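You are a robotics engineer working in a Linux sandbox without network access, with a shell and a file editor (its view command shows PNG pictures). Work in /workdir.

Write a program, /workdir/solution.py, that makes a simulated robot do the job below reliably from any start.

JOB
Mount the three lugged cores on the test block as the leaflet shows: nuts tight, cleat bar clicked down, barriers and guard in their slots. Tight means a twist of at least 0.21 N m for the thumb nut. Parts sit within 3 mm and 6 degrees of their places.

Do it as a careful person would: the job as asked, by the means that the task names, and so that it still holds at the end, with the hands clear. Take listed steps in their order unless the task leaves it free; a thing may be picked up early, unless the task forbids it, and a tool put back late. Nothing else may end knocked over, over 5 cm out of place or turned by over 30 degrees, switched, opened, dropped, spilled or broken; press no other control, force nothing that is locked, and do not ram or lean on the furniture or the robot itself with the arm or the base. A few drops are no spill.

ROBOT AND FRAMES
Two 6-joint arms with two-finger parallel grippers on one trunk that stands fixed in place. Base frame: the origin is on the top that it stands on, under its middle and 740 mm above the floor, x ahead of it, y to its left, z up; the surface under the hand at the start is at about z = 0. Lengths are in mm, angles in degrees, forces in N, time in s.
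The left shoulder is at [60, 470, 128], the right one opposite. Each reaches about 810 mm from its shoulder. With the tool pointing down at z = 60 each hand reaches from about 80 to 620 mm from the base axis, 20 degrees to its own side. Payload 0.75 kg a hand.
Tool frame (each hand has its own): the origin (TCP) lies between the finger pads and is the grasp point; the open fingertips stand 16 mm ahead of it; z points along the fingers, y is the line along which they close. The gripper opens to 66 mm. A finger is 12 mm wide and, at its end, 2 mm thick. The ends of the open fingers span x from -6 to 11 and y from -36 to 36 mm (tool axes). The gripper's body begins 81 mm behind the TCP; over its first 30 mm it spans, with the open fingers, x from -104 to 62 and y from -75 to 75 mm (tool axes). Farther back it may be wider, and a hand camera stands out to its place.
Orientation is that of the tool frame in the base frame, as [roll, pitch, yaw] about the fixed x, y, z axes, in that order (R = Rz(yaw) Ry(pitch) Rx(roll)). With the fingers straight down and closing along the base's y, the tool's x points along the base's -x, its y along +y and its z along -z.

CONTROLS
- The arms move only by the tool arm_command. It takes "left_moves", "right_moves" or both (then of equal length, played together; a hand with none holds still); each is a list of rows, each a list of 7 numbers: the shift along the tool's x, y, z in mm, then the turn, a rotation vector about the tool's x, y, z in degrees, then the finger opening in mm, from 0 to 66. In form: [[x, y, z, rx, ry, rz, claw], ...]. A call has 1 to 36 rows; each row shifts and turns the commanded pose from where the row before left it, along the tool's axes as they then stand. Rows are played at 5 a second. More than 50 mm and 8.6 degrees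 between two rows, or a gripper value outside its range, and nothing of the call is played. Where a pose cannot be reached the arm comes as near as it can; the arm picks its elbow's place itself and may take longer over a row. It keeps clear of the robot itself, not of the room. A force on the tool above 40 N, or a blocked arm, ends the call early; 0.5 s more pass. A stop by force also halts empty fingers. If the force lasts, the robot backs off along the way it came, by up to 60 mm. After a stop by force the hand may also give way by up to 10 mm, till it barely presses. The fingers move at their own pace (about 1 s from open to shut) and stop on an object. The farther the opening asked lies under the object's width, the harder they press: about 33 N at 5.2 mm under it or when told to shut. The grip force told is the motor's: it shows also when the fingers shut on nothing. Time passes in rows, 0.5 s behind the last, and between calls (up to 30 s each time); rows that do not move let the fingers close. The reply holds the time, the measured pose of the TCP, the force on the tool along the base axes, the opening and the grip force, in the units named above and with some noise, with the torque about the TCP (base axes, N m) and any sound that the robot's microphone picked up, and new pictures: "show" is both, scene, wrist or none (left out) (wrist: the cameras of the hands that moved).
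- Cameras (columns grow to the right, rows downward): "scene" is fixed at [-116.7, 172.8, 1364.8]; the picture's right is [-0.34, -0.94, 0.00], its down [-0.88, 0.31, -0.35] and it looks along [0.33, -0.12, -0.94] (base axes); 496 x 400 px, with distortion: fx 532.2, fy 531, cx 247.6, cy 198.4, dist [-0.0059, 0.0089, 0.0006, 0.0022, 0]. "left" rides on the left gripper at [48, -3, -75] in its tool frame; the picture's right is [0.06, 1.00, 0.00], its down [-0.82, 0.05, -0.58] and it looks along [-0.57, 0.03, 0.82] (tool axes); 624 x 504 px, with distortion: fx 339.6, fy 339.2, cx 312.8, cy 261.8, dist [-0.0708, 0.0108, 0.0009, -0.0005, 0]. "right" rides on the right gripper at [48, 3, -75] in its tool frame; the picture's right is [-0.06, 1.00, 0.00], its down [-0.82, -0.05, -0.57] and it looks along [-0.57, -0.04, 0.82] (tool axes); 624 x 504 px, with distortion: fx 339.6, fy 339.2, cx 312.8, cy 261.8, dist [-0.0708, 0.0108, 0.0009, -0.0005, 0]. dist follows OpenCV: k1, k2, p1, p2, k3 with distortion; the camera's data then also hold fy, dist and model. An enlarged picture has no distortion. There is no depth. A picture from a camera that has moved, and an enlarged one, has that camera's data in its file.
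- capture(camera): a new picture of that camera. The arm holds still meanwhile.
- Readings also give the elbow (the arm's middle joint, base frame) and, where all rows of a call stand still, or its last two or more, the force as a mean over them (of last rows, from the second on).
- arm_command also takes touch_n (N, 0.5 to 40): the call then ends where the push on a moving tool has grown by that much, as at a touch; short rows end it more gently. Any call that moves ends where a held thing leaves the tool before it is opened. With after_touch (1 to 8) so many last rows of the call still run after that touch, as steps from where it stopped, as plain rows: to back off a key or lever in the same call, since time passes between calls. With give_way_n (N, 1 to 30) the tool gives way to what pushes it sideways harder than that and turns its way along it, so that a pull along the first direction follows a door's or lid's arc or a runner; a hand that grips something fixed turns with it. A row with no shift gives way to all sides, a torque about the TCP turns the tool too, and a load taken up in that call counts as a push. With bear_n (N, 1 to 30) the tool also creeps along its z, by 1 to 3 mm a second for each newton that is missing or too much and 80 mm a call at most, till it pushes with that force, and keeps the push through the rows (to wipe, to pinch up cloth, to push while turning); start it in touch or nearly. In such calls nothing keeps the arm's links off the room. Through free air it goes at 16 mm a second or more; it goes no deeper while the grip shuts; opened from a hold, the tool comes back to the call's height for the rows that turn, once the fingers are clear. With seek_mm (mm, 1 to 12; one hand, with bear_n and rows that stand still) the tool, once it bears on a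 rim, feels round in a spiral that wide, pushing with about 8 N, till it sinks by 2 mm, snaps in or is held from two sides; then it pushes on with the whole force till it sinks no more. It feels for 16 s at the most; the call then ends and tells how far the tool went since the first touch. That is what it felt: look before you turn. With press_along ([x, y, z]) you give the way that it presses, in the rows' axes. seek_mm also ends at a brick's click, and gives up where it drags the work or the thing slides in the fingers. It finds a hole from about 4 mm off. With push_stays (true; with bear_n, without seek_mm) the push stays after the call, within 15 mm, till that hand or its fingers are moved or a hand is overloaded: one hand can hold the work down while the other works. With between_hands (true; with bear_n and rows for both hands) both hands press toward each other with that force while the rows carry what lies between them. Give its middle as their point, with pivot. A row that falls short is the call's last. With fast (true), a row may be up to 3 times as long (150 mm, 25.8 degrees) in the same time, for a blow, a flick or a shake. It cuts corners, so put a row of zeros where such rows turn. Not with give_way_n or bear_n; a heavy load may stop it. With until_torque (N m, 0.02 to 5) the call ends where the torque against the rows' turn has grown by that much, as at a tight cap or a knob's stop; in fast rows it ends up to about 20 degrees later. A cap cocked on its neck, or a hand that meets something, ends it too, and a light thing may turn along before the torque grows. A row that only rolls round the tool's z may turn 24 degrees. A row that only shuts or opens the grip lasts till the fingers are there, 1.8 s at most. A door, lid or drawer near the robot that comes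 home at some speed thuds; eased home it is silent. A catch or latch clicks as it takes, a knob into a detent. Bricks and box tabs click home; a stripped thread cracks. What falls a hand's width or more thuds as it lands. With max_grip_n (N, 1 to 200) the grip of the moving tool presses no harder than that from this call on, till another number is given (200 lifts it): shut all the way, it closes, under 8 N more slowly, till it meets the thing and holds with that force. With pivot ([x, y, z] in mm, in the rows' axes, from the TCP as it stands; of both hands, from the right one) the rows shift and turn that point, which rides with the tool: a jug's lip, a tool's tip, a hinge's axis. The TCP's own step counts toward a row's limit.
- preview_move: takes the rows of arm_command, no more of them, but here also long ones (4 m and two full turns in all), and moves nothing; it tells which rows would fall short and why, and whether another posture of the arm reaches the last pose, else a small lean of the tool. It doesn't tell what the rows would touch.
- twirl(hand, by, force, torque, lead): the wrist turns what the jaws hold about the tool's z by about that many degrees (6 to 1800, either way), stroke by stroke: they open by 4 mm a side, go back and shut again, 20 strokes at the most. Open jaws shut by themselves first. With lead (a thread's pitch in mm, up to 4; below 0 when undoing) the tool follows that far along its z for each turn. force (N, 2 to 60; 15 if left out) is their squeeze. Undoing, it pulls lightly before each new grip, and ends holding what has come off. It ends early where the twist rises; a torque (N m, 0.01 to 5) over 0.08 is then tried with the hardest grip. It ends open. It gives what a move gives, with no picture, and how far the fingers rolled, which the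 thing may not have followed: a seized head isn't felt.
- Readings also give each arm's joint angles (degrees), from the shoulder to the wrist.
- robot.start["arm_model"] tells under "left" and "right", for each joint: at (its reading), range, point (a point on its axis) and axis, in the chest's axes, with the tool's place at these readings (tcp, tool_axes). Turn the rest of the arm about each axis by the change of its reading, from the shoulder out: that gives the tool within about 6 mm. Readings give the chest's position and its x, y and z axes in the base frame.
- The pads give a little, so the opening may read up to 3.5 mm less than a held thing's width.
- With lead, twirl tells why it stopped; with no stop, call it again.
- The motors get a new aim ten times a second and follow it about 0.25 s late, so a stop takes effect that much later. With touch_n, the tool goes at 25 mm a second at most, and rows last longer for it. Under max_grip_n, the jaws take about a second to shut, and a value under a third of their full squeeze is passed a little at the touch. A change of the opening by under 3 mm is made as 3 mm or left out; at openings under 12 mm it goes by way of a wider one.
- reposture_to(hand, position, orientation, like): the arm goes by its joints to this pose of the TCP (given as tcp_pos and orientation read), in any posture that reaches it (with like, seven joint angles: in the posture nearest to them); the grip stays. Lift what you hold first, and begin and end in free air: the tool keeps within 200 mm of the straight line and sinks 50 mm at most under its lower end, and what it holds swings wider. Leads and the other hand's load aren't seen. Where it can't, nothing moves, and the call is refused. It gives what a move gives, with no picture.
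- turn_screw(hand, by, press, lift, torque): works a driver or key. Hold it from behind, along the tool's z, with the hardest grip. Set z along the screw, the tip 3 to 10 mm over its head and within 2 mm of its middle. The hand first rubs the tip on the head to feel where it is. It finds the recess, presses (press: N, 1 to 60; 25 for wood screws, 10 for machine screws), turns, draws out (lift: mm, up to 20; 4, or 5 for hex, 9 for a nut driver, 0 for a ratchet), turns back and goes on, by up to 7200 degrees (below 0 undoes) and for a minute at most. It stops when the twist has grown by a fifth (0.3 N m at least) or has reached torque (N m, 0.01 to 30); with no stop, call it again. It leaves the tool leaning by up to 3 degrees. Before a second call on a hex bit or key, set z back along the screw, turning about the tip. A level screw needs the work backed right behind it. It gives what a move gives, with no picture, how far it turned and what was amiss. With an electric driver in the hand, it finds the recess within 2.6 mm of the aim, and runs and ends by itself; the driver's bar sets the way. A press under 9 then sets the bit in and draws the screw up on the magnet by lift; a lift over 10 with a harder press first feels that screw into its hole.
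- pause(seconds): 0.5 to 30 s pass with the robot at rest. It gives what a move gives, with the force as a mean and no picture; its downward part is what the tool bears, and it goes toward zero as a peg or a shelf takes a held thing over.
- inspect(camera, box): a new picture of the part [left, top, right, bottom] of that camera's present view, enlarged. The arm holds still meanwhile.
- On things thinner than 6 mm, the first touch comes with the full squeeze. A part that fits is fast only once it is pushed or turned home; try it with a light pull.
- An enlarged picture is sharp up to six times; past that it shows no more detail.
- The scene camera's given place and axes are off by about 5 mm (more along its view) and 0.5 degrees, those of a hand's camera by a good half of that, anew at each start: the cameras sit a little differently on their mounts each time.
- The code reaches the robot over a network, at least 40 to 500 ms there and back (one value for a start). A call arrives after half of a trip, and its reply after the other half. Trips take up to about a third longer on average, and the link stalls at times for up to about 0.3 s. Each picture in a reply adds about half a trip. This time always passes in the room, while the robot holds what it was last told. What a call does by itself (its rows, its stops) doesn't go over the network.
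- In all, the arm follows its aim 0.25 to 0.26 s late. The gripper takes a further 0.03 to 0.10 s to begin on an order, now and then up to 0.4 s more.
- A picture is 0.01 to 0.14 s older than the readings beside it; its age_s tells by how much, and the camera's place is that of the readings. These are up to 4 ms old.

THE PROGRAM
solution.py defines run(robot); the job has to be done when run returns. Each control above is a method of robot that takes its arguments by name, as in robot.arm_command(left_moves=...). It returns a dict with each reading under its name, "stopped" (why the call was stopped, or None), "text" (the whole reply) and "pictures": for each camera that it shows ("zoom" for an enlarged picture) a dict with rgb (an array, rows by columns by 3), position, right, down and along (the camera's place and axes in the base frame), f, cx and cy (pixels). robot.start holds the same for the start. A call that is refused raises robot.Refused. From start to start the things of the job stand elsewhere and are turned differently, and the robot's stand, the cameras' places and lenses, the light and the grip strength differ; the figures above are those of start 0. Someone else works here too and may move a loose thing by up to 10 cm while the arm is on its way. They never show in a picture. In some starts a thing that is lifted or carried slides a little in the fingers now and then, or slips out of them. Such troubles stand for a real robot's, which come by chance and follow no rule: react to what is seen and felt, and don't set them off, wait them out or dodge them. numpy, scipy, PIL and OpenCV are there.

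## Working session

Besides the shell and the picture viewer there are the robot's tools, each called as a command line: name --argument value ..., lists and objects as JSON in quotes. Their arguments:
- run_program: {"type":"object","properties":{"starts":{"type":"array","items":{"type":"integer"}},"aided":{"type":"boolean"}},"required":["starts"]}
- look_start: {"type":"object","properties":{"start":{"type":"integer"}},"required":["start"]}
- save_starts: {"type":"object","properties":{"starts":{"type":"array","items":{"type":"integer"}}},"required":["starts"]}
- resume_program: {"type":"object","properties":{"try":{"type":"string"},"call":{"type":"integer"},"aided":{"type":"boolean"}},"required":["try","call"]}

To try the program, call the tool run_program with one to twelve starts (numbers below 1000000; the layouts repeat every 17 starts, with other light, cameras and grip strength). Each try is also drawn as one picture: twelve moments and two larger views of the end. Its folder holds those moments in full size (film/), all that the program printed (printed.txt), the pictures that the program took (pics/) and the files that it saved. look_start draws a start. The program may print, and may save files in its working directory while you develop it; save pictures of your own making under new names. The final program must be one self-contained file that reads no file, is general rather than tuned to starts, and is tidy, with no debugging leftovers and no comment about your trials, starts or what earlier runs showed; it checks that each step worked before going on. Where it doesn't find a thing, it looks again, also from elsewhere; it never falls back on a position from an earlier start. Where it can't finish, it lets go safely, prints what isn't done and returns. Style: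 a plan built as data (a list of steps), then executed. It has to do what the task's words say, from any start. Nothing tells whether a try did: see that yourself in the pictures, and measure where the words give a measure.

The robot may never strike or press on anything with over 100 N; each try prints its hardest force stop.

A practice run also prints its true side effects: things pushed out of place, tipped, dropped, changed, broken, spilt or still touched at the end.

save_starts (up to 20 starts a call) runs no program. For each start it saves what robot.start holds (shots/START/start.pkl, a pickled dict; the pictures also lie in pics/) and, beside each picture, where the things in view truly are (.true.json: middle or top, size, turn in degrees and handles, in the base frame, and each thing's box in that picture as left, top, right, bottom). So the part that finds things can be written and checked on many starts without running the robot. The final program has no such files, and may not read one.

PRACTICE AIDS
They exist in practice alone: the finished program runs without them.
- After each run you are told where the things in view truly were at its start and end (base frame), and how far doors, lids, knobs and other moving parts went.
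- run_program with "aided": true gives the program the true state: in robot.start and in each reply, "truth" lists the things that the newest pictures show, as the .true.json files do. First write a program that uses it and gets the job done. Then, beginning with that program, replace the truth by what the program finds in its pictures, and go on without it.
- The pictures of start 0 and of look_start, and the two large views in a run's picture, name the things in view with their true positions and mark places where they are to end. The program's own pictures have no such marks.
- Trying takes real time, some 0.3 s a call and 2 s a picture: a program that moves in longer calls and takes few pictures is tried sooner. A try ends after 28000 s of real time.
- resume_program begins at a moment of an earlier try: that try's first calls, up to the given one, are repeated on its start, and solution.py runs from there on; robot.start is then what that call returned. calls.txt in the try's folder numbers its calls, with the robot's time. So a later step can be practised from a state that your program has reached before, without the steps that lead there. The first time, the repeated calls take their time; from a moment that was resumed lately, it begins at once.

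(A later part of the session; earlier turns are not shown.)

```bash
cd /workdir; cat src/a_geometry.py src/d_hand.py
```

```text
"""Mounts three lugged cores on the test block, as the leaflet shows.

The block is found from above and then serves as the target on which both arms and their cameras
are calibrated. Parts are found by colour and located by fitting edge models to the pictures.
PLAN lists the leaflet's steps; each is fetched, fitted and checked before the next one begins.
Lengths are in mm, angles in degrees, and poses are 4 x 4 matrices.
"""
import itertools
from dataclasses import dataclass, field
from functools import cached_property

import cv2
import numpy as np
from scipy.optimize import least_squares
from scipy.spatial.transform import Rotation

# ------------------------------------------------------------------------------------- geometry

X, Y, Z = np.eye(3)
NONE = np.zeros(3)


def unit(v):
    v = np.asarray(v, float)
    return v / np.maximum(np.linalg.norm(v, axis=-1, keepdims=True), 1e-9)


def grid(*axes):
    """All combinations of the values along each axis, as rows."""
    return np.stack(np.meshgrid(*axes, indexing="ij"), -1).reshape(-1, len(axes)).astype(float)


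def corners_of(boxes):
    return np.array([grid(*np.transpose(box)) for box in boxes])


def shift(x=0.0, y=0.0, z=0.0):
    pose = np.eye(4)
    pose[:3, 3] = x, y, z
    return pose


def turn(axis, degrees):
    """Rotation about the x, y or z axis (0, 1, 2)."""
    i, j = (axis + 1) % 3, (axis + 2) % 3
    c, s = np.cos(np.radians(degrees)), np.sin(np.radians(degrees))
    pose = np.eye(4)
    pose[i, i], pose[i, j], pose[j, i], pose[j, j] = c, -s, s, c
    return pose


def level(x, y, z, yaw):
    return shift(x, y, z) @ turn(2, yaw)


def inverse(pose):
    out = np.eye(4)
    out[:3, :3] = pose[:3, :3].T
    out[:3, 3] = -pose[:3, :3].T @ pose[:3, 3]
    return out


def apply(pose, points):
    return np.asarray(points, float) @ pose[:3, :3].T + pose[:3, 3]


def to_pose(twist):
    """Pose from a shift and a rotation vector."""
    pose = shift(*twist[:3])
    pose[:3, :3] = cv2.Rodrigues(np.radians(np.asarray(twist[3:], float)))[0]
    return pose


def to_twist(pose):
    return np.r_[pose[:3, 3], Rotation.from_matrix(pose[:3, :3]).as_rotvec(degrees=True)]


def between(a, b):
    """Shift and turn from pose a to pose b, along a's axes."""
    return to_twist(inverse(a) @ b)


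def gap(a, b):
    """Distance and angle between two poses."""
    twist = between(a, b)
    return np.linalg.norm(twist[:3]), np.linalg.norm(twist[3:])


def yaw_of(pose):
    return np.degrees(np.arctan2(pose[1, 0] - pose[0, 1], pose[0, 0] + pose[1, 1]))


def tilt_of(pose):
    return np.degrees(np.arccos(np.clip(pose[2, 2], -1, 1)))


def wrap(degrees, period=360.0):
    return (degrees + period / 2) % period - period / 2


def sureness(mm, degrees):
    """Information matrix of a pose that is known to within so many mm and degrees."""
    return np.diag(1 / np.r_[np.broadcast_to(mm, 3), np.broadcast_to(degrees, 3)] ** 2)


# ----------------------------------------------------------------------------------- kinematics

UPPER_ARM = np.array([59.55, 0.0, 300.0])
FOREARM = 300.0
HAND_LENGTH = 199.8
JOINT_RANGE = np.array([[-76.3, -70, 22, -120, 8, -172], [63, 67, 165, 120, 123, 172]])


def arm_frames(shoulder, joints):
    """Frames at the shoulder (two), elbow, wrist (two) and TCP; joint i turns frame i."""
    waist = shift(*shoulder) @ turn(2, joints[0])
    upper = waist @ turn(1, joints[1])
    elbow = upper @ shift(*UPPER_ARM) @ turn(1, joints[2])
    roll = elbow @ shift(z=FOREARM) @ turn(2, joints[3])
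    wrist = roll @ turn(1, joints[4])
    return waist, upper, elbow, roll, wrist, wrist @ turn(2, joints[5]) @ shift(z=HAND_LENGTH)


def arm_jacobian(frames, point):
    """Shift of a point of the tool, and the tool's turn, for one degree of each joint."""
    axes = np.array([frame[:3, k] for frame, k in zip(frames, (2, 1, 1, 2, 1, 2))])
    levers = point - np.array([frame[:3, 3] for frame in frames])
    return np.c_[np.cross(axes, levers) * np.pi / 180, axes].T


def arm_loads(joints):
    """The torque, in N m, that the arm's own weight puts on each joint."""
    frames, loads = arm_frames(NONE, joints), np.zeros(6)
    for link, kg, middle in ((1, 0.8, UPPER_ARM / 2), (2, 0.65, FOREARM / 2 * Z), (4, 1.0, 82 * Z)):
        rise = arm_jacobian(frames, apply(frames[link], middle))[2, :link + 1] * 0.18 / np.pi
        loads[:link + 1] -= 9.8 * kg * rise
    return loads


def arm_joints(shoulder, pose):
    """Joint angles, elbow up, that bring the TCP to the pose; None if it is too far away."""
    wrist = pose[:3, 3] - HAND_LENGTH * pose[:3, 2] - shoulder
    upper, bend = np.linalg.norm(UPPER_ARM), np.arctan2(UPPER_ARM[0], UPPER_ARM[2])
    cosine = (wrist @ wrist - upper ** 2 - FOREARM ** 2) / (2 * upper * FOREARM)
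    if abs(cosine) > 1:
        return None
    elbow = np.arccos(cosine)
    lean = (np.arctan2(np.hypot(*wrist[:2]), wrist[2])
            - np.arctan2(FOREARM * np.sin(elbow), upper + FOREARM * cosine))
    arm = np.degrees([np.arctan2(wrist[1], wrist[0]), lean - bend, elbow + bend])
    rest = (turn(2, arm[0]) @ turn(1, arm[1] + arm[2])).T @ pose
    return np.r_[arm, np.degrees([np.arctan2(rest[1, 2], rest[0, 2]),
                                  np.arccos(np.clip(rest[2, 2], -1, 1)),
                                  np.arctan2(rest[2, 1], -rest[2, 0])])]


# ---------------------------------------------------------------------------------------- hands

DOWN = turn(1, 180)
OPEN, LIFT = 66.0, 55.0
SAG = np.array([0, 0.15, 0.14, 0.8, 0.8, 0])
SLACK, SLACK_BY_LOAD = np.array([0.3, 0.15, 0.48, 0.1, 0.08, 0.28]), np.array([0, 0.075, 0, 0, 0, 0])
LINK_BOXES = ([[(-50, -50, -60), (50, 50, 35)]],
              [[(-30, -45, -20), (30, 45, 300)], [(-30, -55, 265), (100, 55, 340)]],
              [[(-25, -45, 0), (25, 45, 200)]],
              [[(-25, -50, -100), (25, 50, 25)]],
              [[(-30, -50, 0), (60, 50, 75)]])


class Trouble(Exception):
    """Something that keeps a step from going on as planned."""


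def gripper_boxes(opening):
    """Boxes round the gripper's body, the camera and slices of the tapering fingers."""
    boxes = [[(-104, -75, -135), (62, 75, -81)], [(28, -25, -90), (66, 25, -63)],
             [(40, -25, -115), (80, 25, -78)]]
    for low, high in itertools.pairwise((0, 5, 11, 22, 42, 65, 97)):
        for side in (-1, 1):
            ys = sorted(side * (opening / 2 + y) for y in (0.09 * low, min(2 + 0.48 * high, 42)))
            boxes.append([(-2 - 0.36 * high, ys[0], FINGER_TIP - high), (9 + 0.3 * high, ys[1], FINGER_TIP - low)])
    return np.array(boxes, float)


class Hand:
    """One arm with its gripper and camera. Poses and joint angles here are the calibrated ones."""

    def __init__(self, robot, side):
        self.robot, self.side = robot, side
        self.sign = 1 if side == "left" else -1
        self.shoulder = np.array([60.0, 470.0 * self.sign, 128.0])
        self.offsets, self.drag = np.zeros(6), np.zeros(6)
        self.opening, self.held, self.table = OPEN, None, None
        self.read(robot.start)
        self.eye = inverse(self.tool) @ Picture(robot.start["pictures"][side]).pose
        self.table = self.picture(robot.start["pictures"][side]).table_colour()

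    def read(self, reply):
        """Takes a reply's readings; the TCP's pose refines the coarsely rounded joint angles."""
        angles = np.array(reply[f"{self.side}_joint angles"], float)[[0, 1, 3, 4, 5, 6]]
        angles[[0, 3, 5]] *= -self.sign
        frames = arm_frames(self.shoulder, angles)
        tool = frames[-1]
        turned = Rotation.from_euler("xyz", reply[f"{self.side}_orientation"], degrees=True)
        error = np.r_[reply[f"{self.side}_tcp_pos"] - tool[:3, 3],
                      (turned * Rotation.from_matrix(tool[:3, :3].T)).as_rotvec(degrees=True)]
        slope, weights = arm_jacobian(frames, tool[:3, 3]), sureness(0.12, 0.05)
        self.readings = angles + np.linalg.solve(slope.T @ weights @ slope + np.eye(6) / 0.04 ** 2,
                                                 slope.T @ weights @ error)
        self.width = reply[f"{self.side}_grip_width"]
        self.reply = reply

    @property
    def joints(self):
        return self.readings + self.offsets

    @property
    def tool(self):
        return self.pose_at(self.joints)

    @property
    def twist(self):
        """The torque, in N m, that the last joint works against as it rolls forward."""
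        return -np.dot(self.reply[f"{self.side}_torque"], self.tool[:3, 2])

    def pose_at(self, joints):
        return arm_frames(self.shoulder, joints)[-1]

    def joints_for(self, pose):
        """Joint angles for a pose of the tool, or None where it is out of reach."""
        joints = arm_joints(self.shoulder, pose)
        return joints if joints is not None and self.leeway(joints) >= 0 else None

    def leeway(self, joints):
        readings = (joints - self.offsets) * (self.sign, 1, 1, 1, 1, 1)
        return min((readings - JOINT_RANGE[0]).min(), (JOINT_RANGE[1] - readings).min())

    def bodies(self, joints, opening):
        """The arm's boxes, as pairs of a pose and the boxes that ride on it."""
        return list(zip(arm_frames(self.shoulder, joints), map(np.array, (*LINK_BOXES, gripper_boxes(opening)))))

    # Moving

    def play(self, rows, **options):
        rows = [[*map(float, row), float(self.opening)] for row in rows]
        width = self.width
        reply = self.robot.arm_command(**{f"{self.side}_moves": rows}, show="none", **options)
        self.read(reply)
        if self.held and self.opening == 0 and (self.width < 1.2 or self.width < width - 6):
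            part, self.held, self.drag = self.held[0], None, np.zeros(6)
            raise Trouble(f"the {part.kind.name} slipped out of the fingers")
        return reply

    def aim_for(self, readings, drag):
        """The pose to ask for: past the sag, and past the slack on the side that each joint drags on."""
        loads = arm_loads(readings)
        return self.pose_at(readings - SAG * loads + drag * (SLACK + SLACK_BY_LOAD * abs(loads)))

    def follow(self, path, regrip=False, **options):
        """Runs through a list of joint angles, the fingers moving first if asked; tells if it got there."""
        while len(path):
            before, there, drag, rows = self.readings, self.readings, self.drag, [np.zeros(6)] * regrip
            aim = self.aim_for(there, drag)
            while len(path) and len(rows) < 33:
                step, path = path[0] - self.offsets - there, path[1:]
                moves = (abs(step) > 0.07) | (step * drag > 0)
                there, drag = there + step * moves, np.where(moves, np.sign(step), drag)
                last, aim = aim, self.aim_for(there, drag)
                rows += split_row(inverse(last) @ aim)
            reply = self.play(rows + [np.zeros(6)], **options)
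            if reply["stopped"] or "out of reach" in reply["text"]:
                self.drag = np.zeros(6)
                return False
            slack = SLACK + SLACK_BY_LOAD * abs(arm_loads(there))
            self.drag = np.where(abs(self.readings - before) > 2 * slack, drag,
                                 np.clip(drag + (there - self.readings) / slack, -1, 1))
        return True

    def line_to(self, pose, step):
        """Joint angles along the straight line to a pose, in steps of so many mm."""
        start, twist = self.tool, between(self.tool, pose)
        count = int(max(np.linalg.norm(twist[:3]), 4 * np.linalg.norm(twist[3:])) / step) + 1
        path = [arm_joints(self.shoulder, start @ to_pose(twist * k / count)) for k in range(1, count + 1)]
        if any(joints is None or self.leeway(joints) < -4 for joints in path):
            raise Trouble(f"the {self.side} arm can't reach that far")
        return path

    def glide(self, pose, step=8.0, **options):
        return self.follow(self.line_to(pose, step), **options)

    def settle(self, pose, point=NONE, within=0.5, degrees=1.0):
        """Brings a point of the tool to its place; the light wrist joints take the last millimetres."""
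        for _ in range(8):
            tool = self.tool
            error = apply(pose, point) - apply(tool, point)
            turned = tool[:3, :3] @ between(tool, pose)[3:]
            aside = np.linalg.norm(error[:2])
            if aside > 3 or abs(error[2]) > 2.5 or np.linalg.norm(turned[:2]) > 1.5:
                if not self.glide(pose, 5):
                    raise Trouble(f"the {self.side} arm can't get there")
            elif aside > within or abs(turned[2]) > degrees:
                slope = arm_jacobian(arm_frames(self.shoulder, self.joints), apply(tool, point))[[0, 1, 5], 3:]
                self.follow([self.joints + np.r_[0, 0, 0, np.linalg.solve(slope, np.r_[error[:2], turned[2]])]])
            else:
                return

    def rise(self, mm, step=6.0, **options):
        return self.glide(shift(z=mm) @ self.tool, step, **options)

    def back_off(self):
        """Goes straight up, by less than usual where the arm doesn't reach that high."""
        for mm in np.arange(LIFT, 0, -10):
            if self.joints_for(shift(z=mm) @ self.tool) is not None:
                return self.rise(mm)

    def lower_to(self, z, **options):
        """Goes straight down to a height, making up once for falling short."""
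        free = self.rise(z - self.tool[2, 3], 3, **options)
        short = self.tool[2, 3] - z
        return self.rise(-min(short, 3), 3, **options) if free and short > 1 else free

    def press(self, newtons, **options):
        """Bears straight down."""
        self.drag = np.zeros(6)
        return self.play(np.zeros((15, 6)), bear_n=newtons, press_along=[*map(float, -self.tool[2, :3])], **options)

    def grip(self, opening, **options):
        self.opening = opening
        self.play(np.zeros((3, 6)), **options)

    # Looking

    def look(self):
        return self.picture(self.robot.capture(camera=self.side)["pictures"][self.side])

    def picture(self, data):
        """A picture of this hand's camera, with the fingers masked."""
        picture = Picture(data, self.table)
        picture.pose = self.tool @ self.eye
        for side in (-1, 1):
            outer, back, front, rear, inner = finger_corners(self.width - 1.2, side) + (0.3, 0, 0.3)
            outline = np.array([back + 1.3 * (outer - back), back, front, rear, rear + 1.4 * (inner - rear)])
            rays = apply(inverse(self.eye), outline)
            rays /= rays[:, 2:]
            rays = np.vstack([(1.5 * side, min(rays[0, 1], -0.1), 1), rays, (rays[-1, 0], 1.2, 1), (1.5 * side, 1.2, 1)])
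            rays = np.vstack([np.linspace(a, b, 8) for a, b in itertools.pairwise(rays)])
            cv2.fillPoly(picture.hidden, [np.round(picture.project(100 * rays)).astype(np.int32)], 1)
        return picture


def split_row(move):
    """Rows within the robot's limits that add up to a move."""
    twist = to_twist(move)
    count = int(max(np.linalg.norm(twist[:3]) / 48, np.linalg.norm(twist[3:]) / 8.4)) + 1
    poses = [to_pose(twist * k / count) for k in range(count + 1)]
    return [between(a, b) for a, b in itertools.pairwise(poses)]
```

```bash
cd /workdir; cat src/j_handling.py src/k_job.py src/e_parts.py
```

```text
# ------------------------------------------------------------------------------------- handling

JUST_GRIPPED = sureness((0.8, 0.5, 0.6), (1.2, 2, 1.2))
IN_FINGERS = sureness((3, 0.6, 3), (1.5, 5, 1.5))
SLID = sureness((10, 0.6, 10), (2, 25, 2))
FROM_ASIDE = sureness((2.5, 1.2, 1.2), (0.5, 6, 0.5))
SLIDES = [shift(x, 0, z + 10) @ turn(1, pitch) @ shift(z=-10)
          for x, z, pitch in grid((-9, -4, 0, 4, 9), (0, 5), (-30, -18, -8, 0, 8, 18, 30))]


def misplacement(kind, pose, place):
    """By how many mm the part's middle, and by how many degrees the part, is off a place."""
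    pose = kind.nearest_turn(pose, place)
    return np.linalg.norm(apply(pose, kind.middle) - apply(place, kind.middle)), gap(pose, place)[1]


class Carry:
    """Takes a part along one leg of its route.

    The hand's own camera follows how the part sits in the fingers. Where that isn't enough, the
    other hand's camera measures the part against the block, and the difference is kept as a bias.
    """

    def __init__(self, bench, part, leg):
        self.bench, self.part, self.kind = bench, part, part.kind
        self.leg, self.hand, self.grasp = leg, leg.hand, leg.grasp
        self.place = self.on_block = None
        self.bias = np.eye(4)

    def run(self):
        try:
            self.pick_up()
            self.set_down(self.leg.drop.place)
        except Trouble:
            self.part.failed_holds.append((self.hand, self.grasp))
            self.put_back()
            raise
        finally:
            self.let_go()

    @property
    def hold(self):
        return self.hand.held[1] @ self.bias

    @property
    def pose(self):
        return self.hand.tool @ self.hold

    # Picking up

    def pick_up(self):
        hand, place, clear = self.hand, self.leg.pick.place, self.kind.clear
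        hand.opening = OPEN
        self.bench.travel(hand, shift(z=LIFT) @ place @ self.grasp.pose)
        place = self.sight_part(place, (12, 8, 5, 3, 2))
        hand.glide(shift(z=clear + 8) @ place @ self.grasp.pose)
        place = self.sight_part(place, (6, 4, 3, 2))
        hand.opening = self.leg.pick.opening
        hand.glide(shift(z=clear) @ place @ self.grasp.pose, 5)
        hand.settle(shift(z=clear) @ place @ self.grasp.pose, within=0.7, degrees=1.5)
        if not hand.lower_to((place @ self.grasp.pose)[2, 3]):
            raise Trouble(f"the fingers met something on the way to the {self.kind.name}")
        hand.grip(0)
        if not -4.5 < hand.width - self.grasp.width < 2.5 or hand.width < 1.2:
            self.part.doubtful = True
            raise Trouble(f"the fingers didn't close on the {self.kind.name}")
        hold = inverse(hand.tool) @ place
        hold[1, 3] = inverse(self.grasp.pose)[1, 3]
        hand.held, self.part.pose = (self.part, hold), None
        if not (hand.rise(self.kind.entry + 4, 4) and hand.rise(LIFT - self.kind.entry - 4)):
            raise Trouble(f"the {self.kind.name} didn't come up")
        self.sight_hold(hand.look(), JUST_GRIPPED, 0)

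    def sight_part(self, place, reaches):
        """Where the part lies, as seen from just above; if it has moved, the route is given up."""
        part, picture = self.part, self.hand.look()
        fit = fit_shape(self.kind.shape, [picture], place, ON_TABLE, reaches, self.bench.things(part))
        if not self.kind.accepts(fit) or max(misplacement(self.kind, fit.pose, place)) > 9:
            part.doubtful = True
            raise Trouble(f"the {self.kind.name} is no longer where it was")
        part.pose = fit.pose
        seen = self.kind.nearest_turn(part.pose, place)
        return seen if tilt_of(seen) > 3 else level(*seen[:3, 3], yaw_of(seen))

    # Looking at what is held

    def sight_hold(self, picture, sure=IN_FINGERS, tolerance=0.8):
        """Checks how the part sits in the fingers; a shift of more than so many pixels is taken over."""
        hand, hold = self.hand, self.hand.held[1]
        guess, prior, others = hand.tool @ hold, seen_from(sure, inverse(hold)), self.bench.things(self.part)
        fit = fit_shape(self.kind.shape, [picture], guess, prior, (12, 8, 5, 3, 2), others)
        if fit.share < 0.6:
            prior = seen_from(SLID, inverse(hold))
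            fits = [fit_shape(self.kind.shape, [picture], guess, prior, (10, 6, 3, 2), others, hand.tool @ slide @ hold)
                    for slide in SLIDES]
            fit = max(fit, *fits, key=lambda fit: fit.met * fit.share)
        if fit.share < 0.4:
            raise Trouble(f"the {self.kind.name} isn't in the fingers as it should be")
        if fit.pixels_from(guess) > tolerance:
            hand.held = self.part, inverse(hand.tool) @ fit.pose

    def sight_both(self):
        """Measures the hold, and the place as this hand's camera sees it."""
        picture = self.hand.look()
        self.sight_hold(picture)
        if self.on_block is not None:
            self.place = self.bench.block_in(picture, (self.kind.shape, self.pose)) @ self.on_block

    def sight_from_aside(self):
        picture = self.bench.view_beside(self.hand, apply(self.pose, self.kind.middle))
        if picture is None:
            return
        guess = self.pose
        if self.on_block is not None:
            block = self.bench.block_in(picture, (self.kind.shape, guess))
            guess = block @ self.on_block @ inverse(self.place) @ guess
        fit = fit_shape(self.kind.shape, [picture], guess, seen_from(FROM_ASIDE, inverse(self.hold)),
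                        (14, 10, 6, 4, 3, 2), self.bench.things(self.part))
        if self.kind.accepts(fit):
            self.bias = self.bias @ inverse(guess) @ fit.pose

    # Putting down

    def tool_at(self, height):
        """The tool's pose that has the part so high above its place."""
        return shift(z=height) @ self.place @ inverse(self.hold)

    def set_down(self, place):
        hand, on_block = self.hand, inverse(self.bench.block) @ place
        self.place, self.on_block = place, on_block if np.all(abs(on_block[:2, 3]) < (130, 95)) else None
        entry = self.kind.entry if place[2, 3] > 5 else 0
        self.bench.travel(hand, self.tool_at(LIFT))
        self.sight_both()
        for attempt in range(6):
            hand.glide(self.tool_at(entry + 14), 5)
            self.sight_both()
            if entry and (self.kind is GUARD or self.kind is BARRIER and attempt):
                self.sight_from_aside()
            if self.go_in(entry):
                return
            hand.rise(self.tool_at(entry + 22)[2, 3] - hand.tool[2, 3], 4)
        raise Trouble(f"the {self.kind.name} doesn't go into its place")

    def go_in(self, entry):
        """Lines the part up just above where it meets the block, and lowers it; tells if it is home."""
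        hand = self.hand
        hand.glide(self.tool_at(entry + 4), 5)
        self.sight_both()
        hand.settle(self.tool_at(entry + 3), apply(self.hold, self.kind.lead), degrees=self.kind.yaw_play)
        if entry > 5:
            hand.rise(self.tool_at(entry - 6)[2, 3] - hand.tool[2, 3], 3)
            if hand.tool[2, 3] > self.tool_at(entry - 2.5)[2, 3]:
                return False
        hand.lower_to(self.tool_at(-0.5)[2, 3])
        if self.kind is BAR and entry and not self.click_down():
            return False
        self.sight_both()
        mm, degrees = misplacement(self.kind, self.pose, self.place)
        return mm < 2.5 and degrees < 4

    def click_down(self):
        """Presses ever harder, until the catches are heard to take."""
        return any("snap" in self.hand.press(newtons)["text"] for newtons in (18, 22, 26, 30, 30))

    def put_back(self):
        """Brings a part that is still held to where it came from, or else down onto what is under it."""
        try:
            if self.hand.held:
                self.set_down(self.leg.pick.place)
        except Trouble:
            if self.hand.held:
                self.part.doubtful = True
                self.hand.rise(-self.pose[2, 3], 3, touch_n=12)

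    def let_go(self):
        hand = self.hand
        if hand.held:
            self.part.pose, hand.held = self.pose, None
        if hand.opening == 0:
            hand.grip(min(self.leg.pick.opening, self.leg.drop.opening))
        hand.back_off()


# ------------------------------------------------------------------------------------------ job

@dataclass
class Step:
    """One of the leaflet's steps: a kind of part, its place on the block, and where it is let go."""
    name: str
    kind: Kind
    place: np.ndarray
    above: float = 0.0


PLAN = [*(Step(f"{paint} core on its stud", CORES[paint], shift(x, STUD_Y - LUG_HOLE, SEAT_Z))
          for paint, x in PHASES.items()),
        *(Step(f"thumb nut tight on the {paint} core", NUT, shift(x, STUD_Y, SEAT_Z + LUG_THICKNESS), THREAD_LENGTH)
          for paint, x in PHASES.items()),
        Step("cleat bar clicked down", BAR, shift(0, SADDLE_Y, SADDLE_TOP)),
        Step("barrier between red and yellow", BARRIER, shift(-INNER_SLOT, STUD_Y, SLOT_FLOOR)),
        Step("barrier between yellow and blue", BARRIER, shift(INNER_SLOT, STUD_Y, SLOT_FLOOR)),
        Step("guard in its slots", GUARD, shift(0, STUD_Y, SLOT_FLOOR))]
ATTEMPTS = 8


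def bring(bench, part, place, keep_clear=()):
    """Carries a part to a place, if need be by way of another; returns the hand that did so last."""
    for _ in range(3):
        leg = next_leg(bench, part, place, keep_clear)
        Carry(bench, part, leg).run()
        if leg.last:
            return leg.hand
    raise Trouble(f"the {part.kind.name} doesn't get to its place")


def make_room(bench, part):
    """Puts aside what stands over the block, or in the way of the fingers at the part."""
    room = solids([(bench.block, WORK_ROOM)])
    for other in bench.movable():
        if other is not part and clearance(solids([(other.pose, other.kind.shape.bulk)]), room) < -8:
            bring(bench, other, None)
    other = in_the_way_of(bench, part)
    if other:
        bring(bench, other, None, [(part.pose, part.kind.shape.bulk + [[-75], [75]])])


def mount(bench, step):
    """Takes a step from wherever things stand to its end, and checks the result."""
    bench.take_stock(step.kind)
    place = bench.block @ step.place
    parts = [part for part in bench.parts if part.kind is step.kind and part.pose is not None and not part.mounted]
    if not parts:
        raise Trouble(f"the {step.kind.name} wasn't found")
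    part = min(parts, key=lambda part: gap(part.pose, place)[0])
    if not is_near(part, place, step.above):
        make_room(bench, part)
        hand = bring(bench, part, place @ shift(z=step.above))
        if step.above:
            check(bench, hand, part, step.place @ shift(z=step.above))
    else:
        hand = None
    if step.kind is NUT:
        tightening = Tightening(bench, part, place)
        tightening.run()
        hand = tightening.hand
    check(bench, hand, part, step.place)
    part.mounted = True


def is_near(part, place, above):
    off = inverse(place) @ part.pose
    return part.kind is NUT and np.hypot(*off[:2, 3]) < 2.5 and -2 < off[2, 3] < above + 2 and tilt_of(off) < 5


def check(bench, hand, part, on_block):
    """Looks at a part that the hand has just left, and measures how it sits on the block."""
    hand.grip(OPEN)
    picture = hand.look()
    block = bench.block_in(picture)
    fit = fit_shape(part.kind.shape, [picture], block @ inverse(bench.block) @ part.pose, sureness(1.2, 2),
                    (8, 5, 3, 2), bench.things(part))
    part.pose = bench.block @ inverse(block) @ fit.pose
    mm, degrees = misplacement(part.kind, fit.pose, block @ on_block)
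    if fit.share < 0.45 or mm > 2.6 or degrees > 5:
        part.doubtful = True
        raise Trouble(f"the {part.kind.name} doesn't sit in its place")


def carry_out(bench, step):
    for attempt in range(1, ATTEMPTS + 1):
        try:
            return mount(bench, step)
        except Trouble:
            if attempt == ATTEMPTS:
                raise


def run(robot):
    bench, left = Bench(robot), list(PLAN)
    try:
        bench.prepare()
        while left:
            carry_out(bench, left[0])
            left.pop(0)
    except (Trouble, robot.Refused) as trouble:
        print(f"Stopped: {trouble}. Not done: {'; '.join(step.name for step in left)}.")
    for hand in bench.hands:
        bench.park(hand)
# ---------------------------------------------------------------------------------------- parts

@dataclass(eq=False)
class Grasp:
    """The tool's pose in a part's frame, the part's width there, and how awkward that hold is."""
    pose: np.ndarray
    width: float
    cost: float


def grasps_at(point, yaw, width, pitches, cost=0.0, rolls=(0,), depth=5.0, ahead=3.0):
    """Holds that pinch a point so deep inside the fingertips, with the tool leaning in various ways."""
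    pinch = shift(-ahead, 0, depth - FINGER_TIP)
    return [Grasp(level(*point, yaw) @ DOWN @ turn(0, roll) @ turn(1, pitch) @ pinch, width,
                  cost + abs(pitch) / 25 + abs(roll) / 5)
            for pitch in sorted({sign * pitch for pitch in pitches for sign in (-1, 1)}) for roll in rolls]


@dataclass(eq=False)
class Kind:
    """A sort of part.

    period: it looks the same after this turn. least_score, least_share: of a colour match that is
    worth a closer look, and of its edges that this has to meet. entry: how far above its place it
    meets the block. lead: its point that has to go in first. yaw_play: how exactly it has to be
    turned for that. clear: how far above a grasp the fingertips are clear of it. lookalikes: poses
    relative to it that a colour match may take for it.
    """
    name: str
    shape: Shape
    grasps: list
    period: float
    least_score: float
    least_share: float
    count: int = 1
    entry: float = 0.0
    lead: tuple = (0, 0, 0)
    yaw_play: float = 1.0
    clear: float = 16.0
    lookalikes: tuple = ()

    @property
    def middle(self):
        return (self.shape.bulk.min((0, 1)) + self.shape.bulk.max((0, 1))) / 2

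    @property
    def yaws(self):
        return np.arange(0, self.period, 6 if self.period > 90 else 90)

    def accepts(self, fit):
        return fit.share > self.least_share and fit.met > 25

    def turns(self, pose):
        return [pose @ turn(2, yaw) for yaw in np.arange(0, 360, self.period)]

    def nearest_turn(self, pose, like):
        """The same placing of the part, described by the frame that is nearest to another."""
        yaw = yaw_of(inverse(pose) @ like)
        return pose @ turn(2, yaw if self is NUT else yaw - wrap(yaw, self.period))


@dataclass(eq=False)
class Part:
    kind: Kind
    pose: np.ndarray = None
    mounted: bool = False
    doubtful: bool = False
    failed_holds: list = field(default_factory=list)


LEANS = (0, 8, 14, 20, 27, 34, 38)
CORES = {paint: Kind(f"{paint} core", core_shape(paint),
                     grasps_at((0, -2, 9), 90, 18, LEANS, rolls=(0, -15, 15))
                     + grasps_at((0, -2, 9), -90, 18, LEANS, cost=2.5, rolls=(0, -15, 15)),
                     360, 0.55, 0.75, entry=18, lead=(0, 40, 0), yaw_play=0.6,
                     lookalikes=(level(0, -64.5, 0, 180),))
         for paint in PHASES}
NUT = Kind("thumb nut", nut_shape(), grasps_at((0, 0, 12), 0, 29, (*LEANS, 41), ahead=1),
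           15, 0.55, 0.6, count=3, entry=3, yaw_play=5)
BAR = Kind("cleat bar", bar_shape(), grasps_at((0, 0, 18.5), 0, 16, LEANS, depth=4)
           + grasps_at((0, 0, 18.5), 90, 44, LEANS, cost=2, depth=4), 
           180, 0.6, 0.68, entry=12, yaw_play=0.6, clear=13)
BARRIER = Kind("barrier", barrier_shape(), grasps_at((0, 0, 42), 90, 4, LEANS, depth=9),
               180, 0.3, 0.55, count=2, entry=14, clear=30)
GUARD = Kind("guard", guard_shape(), grasps_at((0, 0, 82), 0, 16, LEANS)
             + grasps_at((0, 0, 82), 90, 50, LEANS, cost=2), 
             180, 0.55, 0.75, entry=14, yaw_play=0.3, clear=20)
HOLDER = Kind("holder", holder_shape(), [], 180, 0.4, 0.55)
KINDS = (GUARD, HOLDER, BARRIER, BAR, *CORES.values(), NUT)
BLOCK, LEAFLET = block_shape(), leaflet_shape()

WORK_ROOM = np.array([[(-135, -100, 0), (135, 100, 120)]], float)
TABLE_LOW, TABLE_HIGH = (-80, -680), (680, 680)
STAND = np.array([[(-45, -45, 0), (45, 45, 80)], [(-175, -55, 640), (-55, 55, 770)]]
                 + [[(-38 - 0.3 * z, -22, z + 80), (22 - 0.3 * z, 22, z + 140)] for z in range(0, 560, 60)]
                 + [box for y in (-470, 470) for box in ([(-45, y - 105, 0), (165, y + 105, 25)],
                                                         [(-150, y - 55, 0), (130, y + 55, 75)])], float)
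```

```bash
cd /workdir; cat src/h_bench.py src/f_ways.py src/i_routes.py
```

```text
# ---------------------------------------------------------------------------------------- bench

def views_of(point, pitches, rolls=(0,)):
    """Ways to look down on a spot from all round, so that it lies at a point of the tool's frame."""
    return [Grasp(turn(2, yaw) @ DOWN @ turn(0, roll) @ turn(1, pitch) @ inverse(shift(*point)), OPEN,
                  (abs(pitch) + abs(roll)) / 30)
            for yaw, pitch, roll in grid(np.arange(0, 360, 30), pitches, rolls)]


PART_VIEWS = views_of((-45, 0, 140), (0, -18, 18, 36))
WIDE_VIEWS = views_of((-130, 0, 260), (0, -18, 18))
BLOCK_VIEWS = views_of((-65, 0, 180), (-14, 0, 14, 28), (-16, 0, 16))
SIDE_VIEWS = views_of((-65, 0, 190), (-32, -22, 56, 66))
ON_TABLE = sureness((5, 5, 1.2), (0.7, 0.7, 5))


class Bench:
    """What is known about the things on the table, and the looks and moves that find it out."""

    def __init__(self, robot):
        self.robot = robot
        self.hands = [Hand(robot, side) for side in ("left", "right")]
        self.block = self.leaflet = None
        self.scene_error = np.eye(4)
        self.parts = [Part(kind) for kind in KINDS for _ in range(kind.count)]
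        self.surveyed = False

    def things(self, *without):
        """Shapes and poses of what is known to be on the table."""
        things = [(BLOCK, self.block), (LEAFLET, self.leaflet)]
        things += [(part.kind.shape, part.pose) for part in self.parts if part not in without]
        return [(shape, pose) for shape, pose in things if pose is not None]

    def obstacles(self, *without, also=()):
        bodies = [(np.eye(4), STAND)] + [(pose, shape.bulk) for shape, pose in self.things(*without)]
        if not self.surveyed:
            bodies.append((np.eye(4), np.array([[(*TABLE_LOW, 0), (*TABLE_HIGH, 95)]])))
        return solids([*bodies, *also])

    # Moving about

    def other(self, hand):
        return self.hands[hand is self.hands[0]]

    def move(self, hand, tool):
        goal = hand.joints_for(tool)
        if goal is None:
            raise Trouble(f"the {hand.side} arm can't reach that far")
        other = self.other(hand)
        obstacles = self.obstacles(also=other.bodies(other.joints, other.width))
        if not hand.follow(find_way(hand, goal, obstacles)):
            raise Trouble(f"the {hand.side} arm was stopped on its way")

    def park(self, hand):
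        rest = shift(270, 490 * hand.sign, 270) @ DOWN
        if gap(hand.tool, rest)[0] > 40:
            self.move(hand, rest)

    def travel(self, hand, tool):
        self.park(self.other(hand))
        self.move(hand, tool)

    def view(self, point, views=PART_VIEWS):
        """A hand camera's picture of a point on the table, by the hand that gets there best."""
        obstacles, options = self.obstacles(), []
        for hand, view in itertools.product(self.hands, views):
            reach = rate_reach(hand, view, shift(*point), obstacles, 0)
            if reach.cost < np.inf and not hand.held:
                way = np.linalg.norm(hand.joints_for(reach.tool) - hand.joints) / 400
                options.append((view.cost + reach.cost + way, hand, reach.tool))
        if not options:
            return None
        _, hand, tool = min(options, key=lambda option: option[0])
        hand.opening = OPEN
        self.travel(hand, tool)
        return hand.look()

    def view_beside(self, holder, point):
        """The other hand's picture of what a hand holds, seen along its pinch as nearly as can be."""
        hand, bodies = self.other(holder), holder.bodies(holder.joints, holder.width)
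        obstacles, options = self.obstacles(also=bodies), []
        for view in SIDE_VIEWS:
            tool = shift(*point) @ view.pose
            joints = hand.joints_for(tool)
            if joints is not None and hand.leeway(joints) > 4 and room_at(hand, joints, obstacles) > 30:
                sight = unit(point - (tool @ hand.eye)[:3, 3])
                near = unit(point - hand.shoulder) @ sight
                options.append((abs(sight @ holder.tool[:3, 1]) + 0.5 * near, tool))
        if not options:
            return None
        hand.opening = OPEN
        self.move(hand, max(options, key=lambda option: option[0])[1])
        picture = hand.look()
        self.park(hand)
        for pose, boxes in bodies:
            picture.hide(apply(pose, corners_of(boxes)))
        return picture

    def overview(self):
        """The scene camera's picture, with the arms out of the way and masked."""
        for hand in self.hands:
            self.park(hand)
        picture = Picture(self.robot.capture(camera="scene")["pictures"]["scene"])
        picture.pose = self.scene_error @ picture.pose
        picture.hide(corners_of(STAND))
        for hand in self.hands:
            for pose, boxes in hand.bodies(hand.joints, hand.width):
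                picture.hide(apply(pose, corners_of(boxes)))
        picture.table = picture.table_colour()
        return picture

    # The block

    def prepare(self):
        """Finds the leaflet and the block, and calibrates both arms and all cameras on the block."""
        scene, yaws = self.overview(), np.arange(0, 360, 4)
        score, leaflet = find_shape(LEAFLET, scene, (-400, -500), (850, 500), 8, yaws)[0]
        self.leaflet = leaflet if score > 0.6 else None
        for _, block in find_shape(BLOCK, scene, (80, -400), (560, 400), 6, yaws, count=3):
            if self.calibrate(block):
                self.scene_error = shift(*(self.block - block)[:3, 3])
                self.leaflet = None if self.leaflet is None else self.scene_error @ leaflet
                return
        raise Trouble("the test block wasn't found")

    def calibrate(self, block):
        calibration = Calibration(self.hands, block)
        for hand in self.hands:
            picture = Picture(self.robot.start["pictures"][hand.side])
            picture.pose = hand.eye
            fingers = fingers_shape(self.robot.start[f"{hand.side}_grip_width"])
            fit = fit_shape(fingers, [picture], np.eye(4), sureness(2.5, 0.25), (28, 20, 12, 6, 3, 2))
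            if fit.share > 0.6:
                calibration.add(hand, picture, fit, of_block=False)
        for hand in self.hands:
            tried, good = [], 0
            while good < 6 and len(tried) < 3 + 2 * good:
                self.travel(hand, self.next_block_view(hand, calibration.block, tried))
                tried.append(hand.joints)
                picture = hand.look()
                fit = self.sight_block(picture, calibration.block)
                if fit.share > 0.5 and fit.met > 90:
                    calibration.add(hand, picture, fit)
                    calibration.solve()
                    good += 1
            if good < 4:
                return False
        self.block = calibration.block
        return True

    def next_block_view(self, hand, block, tried):
        """The easiest view of the block at first, then the one that differs most from those tried."""
        obstacles, options = self.obstacles(), []
        for view in BLOCK_VIEWS:
            tool = block @ shift(z=20) @ view.pose
            joints = hand.joints_for(tool)
            if joints is None or hand.leeway(joints) < 5 or abs(joints[5]) > 130:
                continue
            if room_at(hand, joints, obstacles) > 35:
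                novelty = [np.linalg.norm((joints - other) * (2, 2, 2, 1, 1, 0.5)) for other in tried]
                options.append((min(novelty, default=-view.cost - abs(joints[5]) / 200), tool))
        if not options:
            raise Trouble(f"the {hand.side} arm can't get a view of the block")
        return max(options, key=lambda option: option[0])[1]

    @staticmethod
    def sight_block(picture, guess):
        """Fits the block to a hand camera's picture, which may be some centimetres off."""
        middle, yaws = guess[:2, 3], yaw_of(guess) + np.arange(-12, 13, 3)
        starts = guess, find_shape(BLOCK, picture, middle - 60, middle + 60, 4, yaws)[0][1]
        fits = [fit_shape(BLOCK, [picture], start, sureness(20, 5), reaches) for start in starts
                for reaches in ((20, 14, 10, 7, 5, 3, 2), (10, 7, 5, 3, 2))]
        return max(fits, key=lambda fit: fit.met)

    def block_in(self, picture, *others):
        """The block's pose as a hand camera sees it from there, which cancels the arm's own errors."""
        fit = fit_shape(BLOCK, [picture], self.block, sureness(0.8, 0.2), (6, 4, 3, 2), [*self.things()[1:], *others])
        return fit.pose if fit.share > 0.45 and fit.met > 12 else self.block

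    # The parts

    def slots(self):
        """The poses that a barrier has in the slots of the holder and of the block."""
        stands = [(part.pose, (-HOLDER_SLOT, HOLDER_SLOT), 0) for part in self.parts if part.kind is HOLDER]
        stands.append((self.block, (-INNER_SLOT, INNER_SLOT, -OUTER_SLOT, OUTER_SLOT), STUD_Y))
        return [pose @ shift(x, y, SLOT_FLOOR) for pose, xs, y in stands if pose is not None for x in xs]

    def movable(self):
        """The loose parts that may be put elsewhere on the table."""
        return [part for part in self.parts
                if part.pose is not None and not part.mounted and part.kind not in (HOLDER, BARRIER)]

    def is_taken(self, pose, part, kind):
        """Whether another part of that kind is known to be there."""
        return any(other is not part and other.kind is kind and other.pose is not None
                   and gap(other.pose, pose)[0] < 22 for other in self.parts)

    def spot(self, part, picture, guess, radius=30):
        """The part's pose in a hand camera's picture, or None if it isn't near the guess."""
        kind, middle, starts = part.kind, guess[:2, 3], [guess]
        if kind is not BARRIER:
            found = find_shape(kind.shape, picture, middle - radius, middle + radius, 3, kind.yaws, count=2)
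            starts = [pose @ alike for score, pose in found if score > 0.3 for alike in (np.eye(4), *kind.lookalikes)]
        fits = [fit_shape(kind.shape, [picture], start, ON_TABLE, (10, 6, 4, 3, 2), self.things(part))
                for start in starts if not self.is_taken(start, part, kind)]
        best = max(filter(kind.accepts, fits), key=lambda fit: fit.met * fit.share, default=None)
        return best and best.pose

    def find(self, part, guesses):
        """Looks closely at one guess after another, until one turns out to be the part."""
        for guess in guesses:
            picture = None if self.is_taken(guess, part, part.kind) else self.view(guess[:3, 3] + (0, 0, 10))
            pose = picture and self.spot(part, picture, guess)
            if pose is not None and gap(pose, guess)[0] > 30:
                picture = self.view(pose[:3, 3] + (0, 0, 10))
                pose = picture and self.spot(part, picture, pose)
            if pose is not None:
                part.pose = pose
                return
        part.pose = None

    def search(self, picture):
        """Follows up what looks like the missing parts in a wide picture, clear of all else first."""
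        if self.leaflet is not None:
            picture.hide(apply(self.leaflet, corners_of(LEAFLET.bulk)))
        for kind in KINDS:
            missing = [part for part in self.parts if part.kind is kind and part.pose is None]
            if missing:
                guesses = iter(self.slots() if kind is BARRIER else self.hunt(kind, picture))
                for part in missing:
                    self.find(part, guesses)

    def hunt(self, kind, picture):
        """Likely poses of a kind of part; those that lie on other known things come last."""
        found = find_shape(kind.shape, picture, TABLE_LOW, TABLE_HIGH, 4, kind.yaws, count=4 * kind.count + 2)
        others = solids([(pose, shape.bulk) for shape, pose in self.things() if shape is not LEAFLET])
        ranked = [(score - 0.3 * (clearance(solids([(pose, kind.shape.boxes)]), others) < -2), pose)
                  for score, pose in found if score > kind.least_score]
        return [pose for _, pose in sorted(ranked, key=lambda item: -item[0])]

    def take_stock(self, needed):
        """Finds the parts that are missing or no longer where they were."""
        scene = self.overview()
        for part in self.parts:
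            if not part.mounted and part.pose is not None and (part.doubtful or not still_there(part, scene)):
                self.find(part, [part.pose])
            part.doubtful = False
        self.search(scene)
        for point in SWEEP:
            if all(part.pose is not None for part in self.parts if part.kind is needed or not self.surveyed):
                break
            picture = self.view(point, WIDE_VIEWS)
            if picture:
                self.search(picture)
        self.surveyed = True


def still_there(part, scene):
    """Whether the scene picture shows a loose part where it was, or doesn't show that place."""
    middle, yaws = part.pose[:2, 3], yaw_of(part.pose) + np.array([-6, 0, 6])
    scores, shown = paint_scores(part.kind.shape, scene, middle - 12, middle + 12, 3, yaws, part.pose[2, 3])
    return shown.min() < 0.7 or scores.max() > 0.7 * part.kind.least_score


SWEEP = [(x, side * y, 0) for side in (1, -1)
         for x, y in ((380, 560), (520, 330), (280, 330), (100, 220), (200, 0), (470, 80))]


# ---------------------------------------------------------------------------------- finding ways

def solids(bodies):
    """Middles, axes and half sizes of all boxes of some bodies, each given as a pose and its boxes."""
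    bodies = [(pose, boxes) for pose, boxes in bodies if len(boxes)]
    return (np.vstack([apply(pose, boxes.mean(1)) for pose, boxes in bodies]),
            np.concatenate([np.broadcast_to(pose[:3, :3], (len(boxes), 3, 3)) for pose, boxes in bodies]),
            np.vstack([(boxes[:, 1] - boxes[:, 0]) / 2 for _, boxes in bodies]))


def clearance(first, second, enough=60.0):
    """The least distance between two sets of boxes, or a little less; below zero where they overlap."""
    (middles, axes, halves), (other_middles, other_axes, other_halves) = first, second
    apart = other_middles - middles[:, None]
    sizes = np.linalg.norm(halves, axis=1)[:, None] + np.linalg.norm(other_halves, axis=1)
    i, j = np.nonzero(np.linalg.norm(apart, axis=2) < sizes + enough)
    cosines = abs(axes[i].transpose(0, 2, 1) @ other_axes[j])
    gaps = np.stack([abs(apart[i, j, None] @ axes[i])[:, 0] - halves[i] - (cosines @ other_halves[j, :, None])[..., 0],
                     abs(apart[i, j, None] @ other_axes[j])[:, 0] - other_halves[j] - (halves[i, None] @ cosines)[:, 0]])
    return (np.linalg.norm(np.maximum(gaps, 0), axis=2) + np.minimum(gaps.max(2), 0)).max(0).min(initial=enough)


def height_over_table(tool, opening):
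    """How far the gripper's lowest corner is above the table."""
    tips = [finger_corners(opening, side) for side in (-1, 1)]
    return apply(tool, np.vstack([*tips, *corners_of(gripper_boxes(opening)[:3] + [[-3], [3]])]))[:, 2].min()


def room_at(hand, joints, obstacles):
    """The clearance of the forearm, the gripper and what it holds, the table included."""
    bodies = hand.bodies(joints, hand.width)[2:]
    tool = bodies[-1][0]
    lowest = height_over_table(tool, hand.width)
    if hand.held:
        part, hold = hand.held
        bodies.append((tool @ hold, part.kind.shape.bulk))
        lowest = min(lowest, apply(tool @ hold, corners_of(part.kind.shape.bulk))[..., 2].min())
    return min(clearance(solids(bodies), obstacles), lowest)


def drawn_in(hand, joints, height, radius):
    """The same posture of the hand, raised to a height and drawn toward the shoulder as needed."""
    pose = hand.pose_at(joints)
    pose[2, 3] = max(pose[2, 3], height)
    outward = turn(2, joints[0])[:3, 0]
    first = max((pose[:3, 3] - hand.shoulder) @ outward - radius, 0)
    for back in np.arange(first, first + 300, 20):
        found = hand.joints_for(shift(*-back * outward) @ pose)
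        if found is not None:
            return found
    return joints


def find_way(hand, goal, obstacles):
    """Joint angles along the shortest clear way to a posture, spaced closely where room is tight."""
    levers, start, ways = np.array([9, 9, 7, 4, 4, 2.2]), hand.joints, []
    for height, radius in itertools.product((0, 110, 150, 190, 240, 300), (900, 450, 350, 270)):
        stops = [start, drawn_in(hand, start, height, radius), drawn_in(hand, goal, height, radius), goal]
        legs = [np.linspace(a, b, int(np.max(abs(b - a) * levers) / 9) + 2)[1:] for a, b in itertools.pairwise(stops)
                if not np.allclose(a, b)]
        ways.append(np.vstack(legs or [goal]))
    ends, best = [room_at(hand, joints, obstacles) for joints in (start, goal)], (-np.inf, None, None)
    for way in sorted(ways, key=len):
        steps = np.arange(len(way))
        need = np.minimum(np.minimum(ends[0] + 1.5 * steps, ends[1] + 1.5 * steps[::-1]) - 1, 28)
        rooms = []
        for joints, wanted in zip(way, need):
            rooms.append(room_at(hand, joints, obstacles))
            if rooms[-1] - wanted <= best[0]:
                break
        else:
            best = (np.min(rooms - need), way, np.array(rooms))
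            if best[0] >= 0:
                break
    _, way, rooms = best
    if rooms.min() < min(*ends, 4) - 2:
        raise Trouble(f"the {hand.side} arm has no clear way")
    speeds = np.minimum(np.clip(rooms / 14, 1, 4), 1 + np.minimum(np.arange(len(way)), np.arange(len(way))[::-1]) / 3)
    times = np.cumsum(1 / speeds)
    ticks = np.linspace(0, times[-1], int(times[-1]) + 1)[1:]
    return np.array([np.interp(ticks, times, angles) for angles in way.T]).T


@dataclass
class Reach:
    """A hand at a part's place: the part's pose, the tool's, and the opening that has room there."""
    cost: float
    place: np.ndarray = None
    tool: np.ndarray = None
    opening: float = OPEN


def rate_reach(hand, grasp, place, obstacles, lift):
    """How well a hand can come straight down to hold a part at a place, and go up again."""
    tool = place @ grasp.pose
    postures = [hand.joints_for(shift(z=height) @ tool) for height in (0, lift)]
    if any(joints is None for joints in postures) or height_over_table(tool, grasp.width) < 1:
        return Reach(np.inf)
    leeways = [min(hand.leeway(joints), (170 - abs(joints[5])) / 3) for joints in postures]
    options = []
    for spare, cost in ((22, 0), (14, 0.15), (8, 0.5)):
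        opening = min(grasp.width + spare, OPEN)
        arms = [hand.bodies(joints, opening) for joints in postures]
        room = min(min(clearance(solids(arm[2:]), obstacles), clearance(solids(arm[4:]), solids(arm[:2])) - 22)
                   for arm in arms)
        if room > 0 and height_over_table(tool, opening) > 0.5:
            options.append(Reach(cost + 2 * ramp(room, 14, 0) ** 2 + 2 * ramp(min(leeways), 7, 0) ** 2
                                 + 0.3 * ramp(postures[0][2], 70, 20) + abs(postures[0][5]) / 900, place, tool, opening))
        if room > 14 and options:
            break
    return min(options, key=lambda reach: reach.cost, default=Reach(np.inf))


def best_reach(hand, kind, grasp, place, obstacles, lift):
    return min((rate_reach(hand, grasp, turned, obstacles, lift) for turned in kind.turns(place)),
               key=lambda reach: reach.cost)


# --------------------------------------------------------------------------------------- routes

RELAY_COST = 1.6


@dataclass
class Leg:
    """One carry of a part by one hand."""
    hand: Hand
    grasp: Grasp
    pick: Reach
    drop: Reach
    last: bool = True

    @property
    def cost(self):
        return self.pick.cost + self.drop.cost


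def reaches_at(part, place, holds, obstacles):
    """For each hand and grasp that can get at the part at a place, how it does so."""
    rated = {(hand, grasp): best_reach(hand, part.kind, grasp, place, obstacles, LIFT) for hand, grasp in holds}
    for hold, reach in rated.items():
        reach.cost += (hold[1].cost + part.failed_holds.count(hold)) / 2
    return {hold: reach for hold, reach in rated.items() if reach.cost < np.inf}


def least_cost(reaches):
    return min((reach.cost for reach in reaches.values()), default=np.inf)


def likeliest(reaches, count=5):
    """The best few holds of each hand."""
    ranked = sorted(reaches, key=lambda hold: reaches[hold].cost)
    return [hold for i, hold in enumerate(ranked) if sum(other[0] is hold[0] for other in ranked[:i]) < count]


def cheapest(picks, drops):
    return min((Leg(*hold, picks[hold], drops[hold]) for hold in picks if hold in drops),
               key=lambda leg: leg.cost, default=None)


def free_places(bench, part, obstacles):
    """Where a part can be put down for a while: a barrier in a slot, anything else on the table."""
    if part.kind is BARRIER:
        return [slot for slot in bench.slots() if not bench.is_taken(slot, None, BARRIER)]
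    yaws = np.arange(0, part.kind.period, 30)
    places = [level(x, y, 0, yaw) for x, y, yaw in grid(np.arange(130, 470, 40), np.arange(-400, 401, 40), yaws)]
    corners = corners_of(part.kind.shape.bulk)
    return [place for place in places if apply(place, corners)[..., 0].max() < 485
            and clearance(solids([(place, part.kind.shape.bulk)]), obstacles, 20) > 14]


def next_leg(bench, part, place, keep_clear=()):
    """The first carry on the best route to a place, or with no place given, to any free one."""
    obstacles, holds = bench.obstacles(part), list(itertools.product(bench.hands, part.kind.grasps))
    picks = reaches_at(part, part.pose, holds, obstacles)
    drops = {} if place is None else reaches_at(part, place, holds, obstacles)
    best = cheapest(picks, drops)
    least = best.cost if best else np.inf
    firsts, seconds = likeliest(picks), likeliest(drops)
    if place is None or least > least_cost(picks) + least_cost(drops) + RELAY_COST + 0.5:
        for spot in free_places(bench, part, bench.obstacles(part, also=[(bench.block, WORK_ROOM), *keep_clear])):
            rest = RELAY_COST + gap(spot, part.pose)[0] / 2000
            if place is not None:
                second = cheapest(reaches_at(part, spot, seconds, obstacles), drops)
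                rest += second.cost if second else np.inf
            first = cheapest(picks, reaches_at(part, spot, firsts, obstacles)) if rest < least else None
            if first and first.cost + rest < least:
                best, least, first.last = first, first.cost + rest, place is None
    if best is None:
        raise Trouble(f"neither hand can bring the {part.kind.name} there")
    return best


def in_the_way_of(bench, part):
    """A loose part that lies too close for the fingers to get at this one well, if there is any."""
    holds = list(itertools.product(bench.hands, part.kind.grasps))
    near = [other for other in bench.movable() if other is not part and gap(other.pose, part.pose)[0] < 230]
    costs = {other: least_cost(reaches_at(part, part.pose, holds, bench.obstacles(part, other)))
             + (other is not None) * (RELAY_COST - 0.8) for other in (None, *near)}
    return min(costs, key=costs.get)
```

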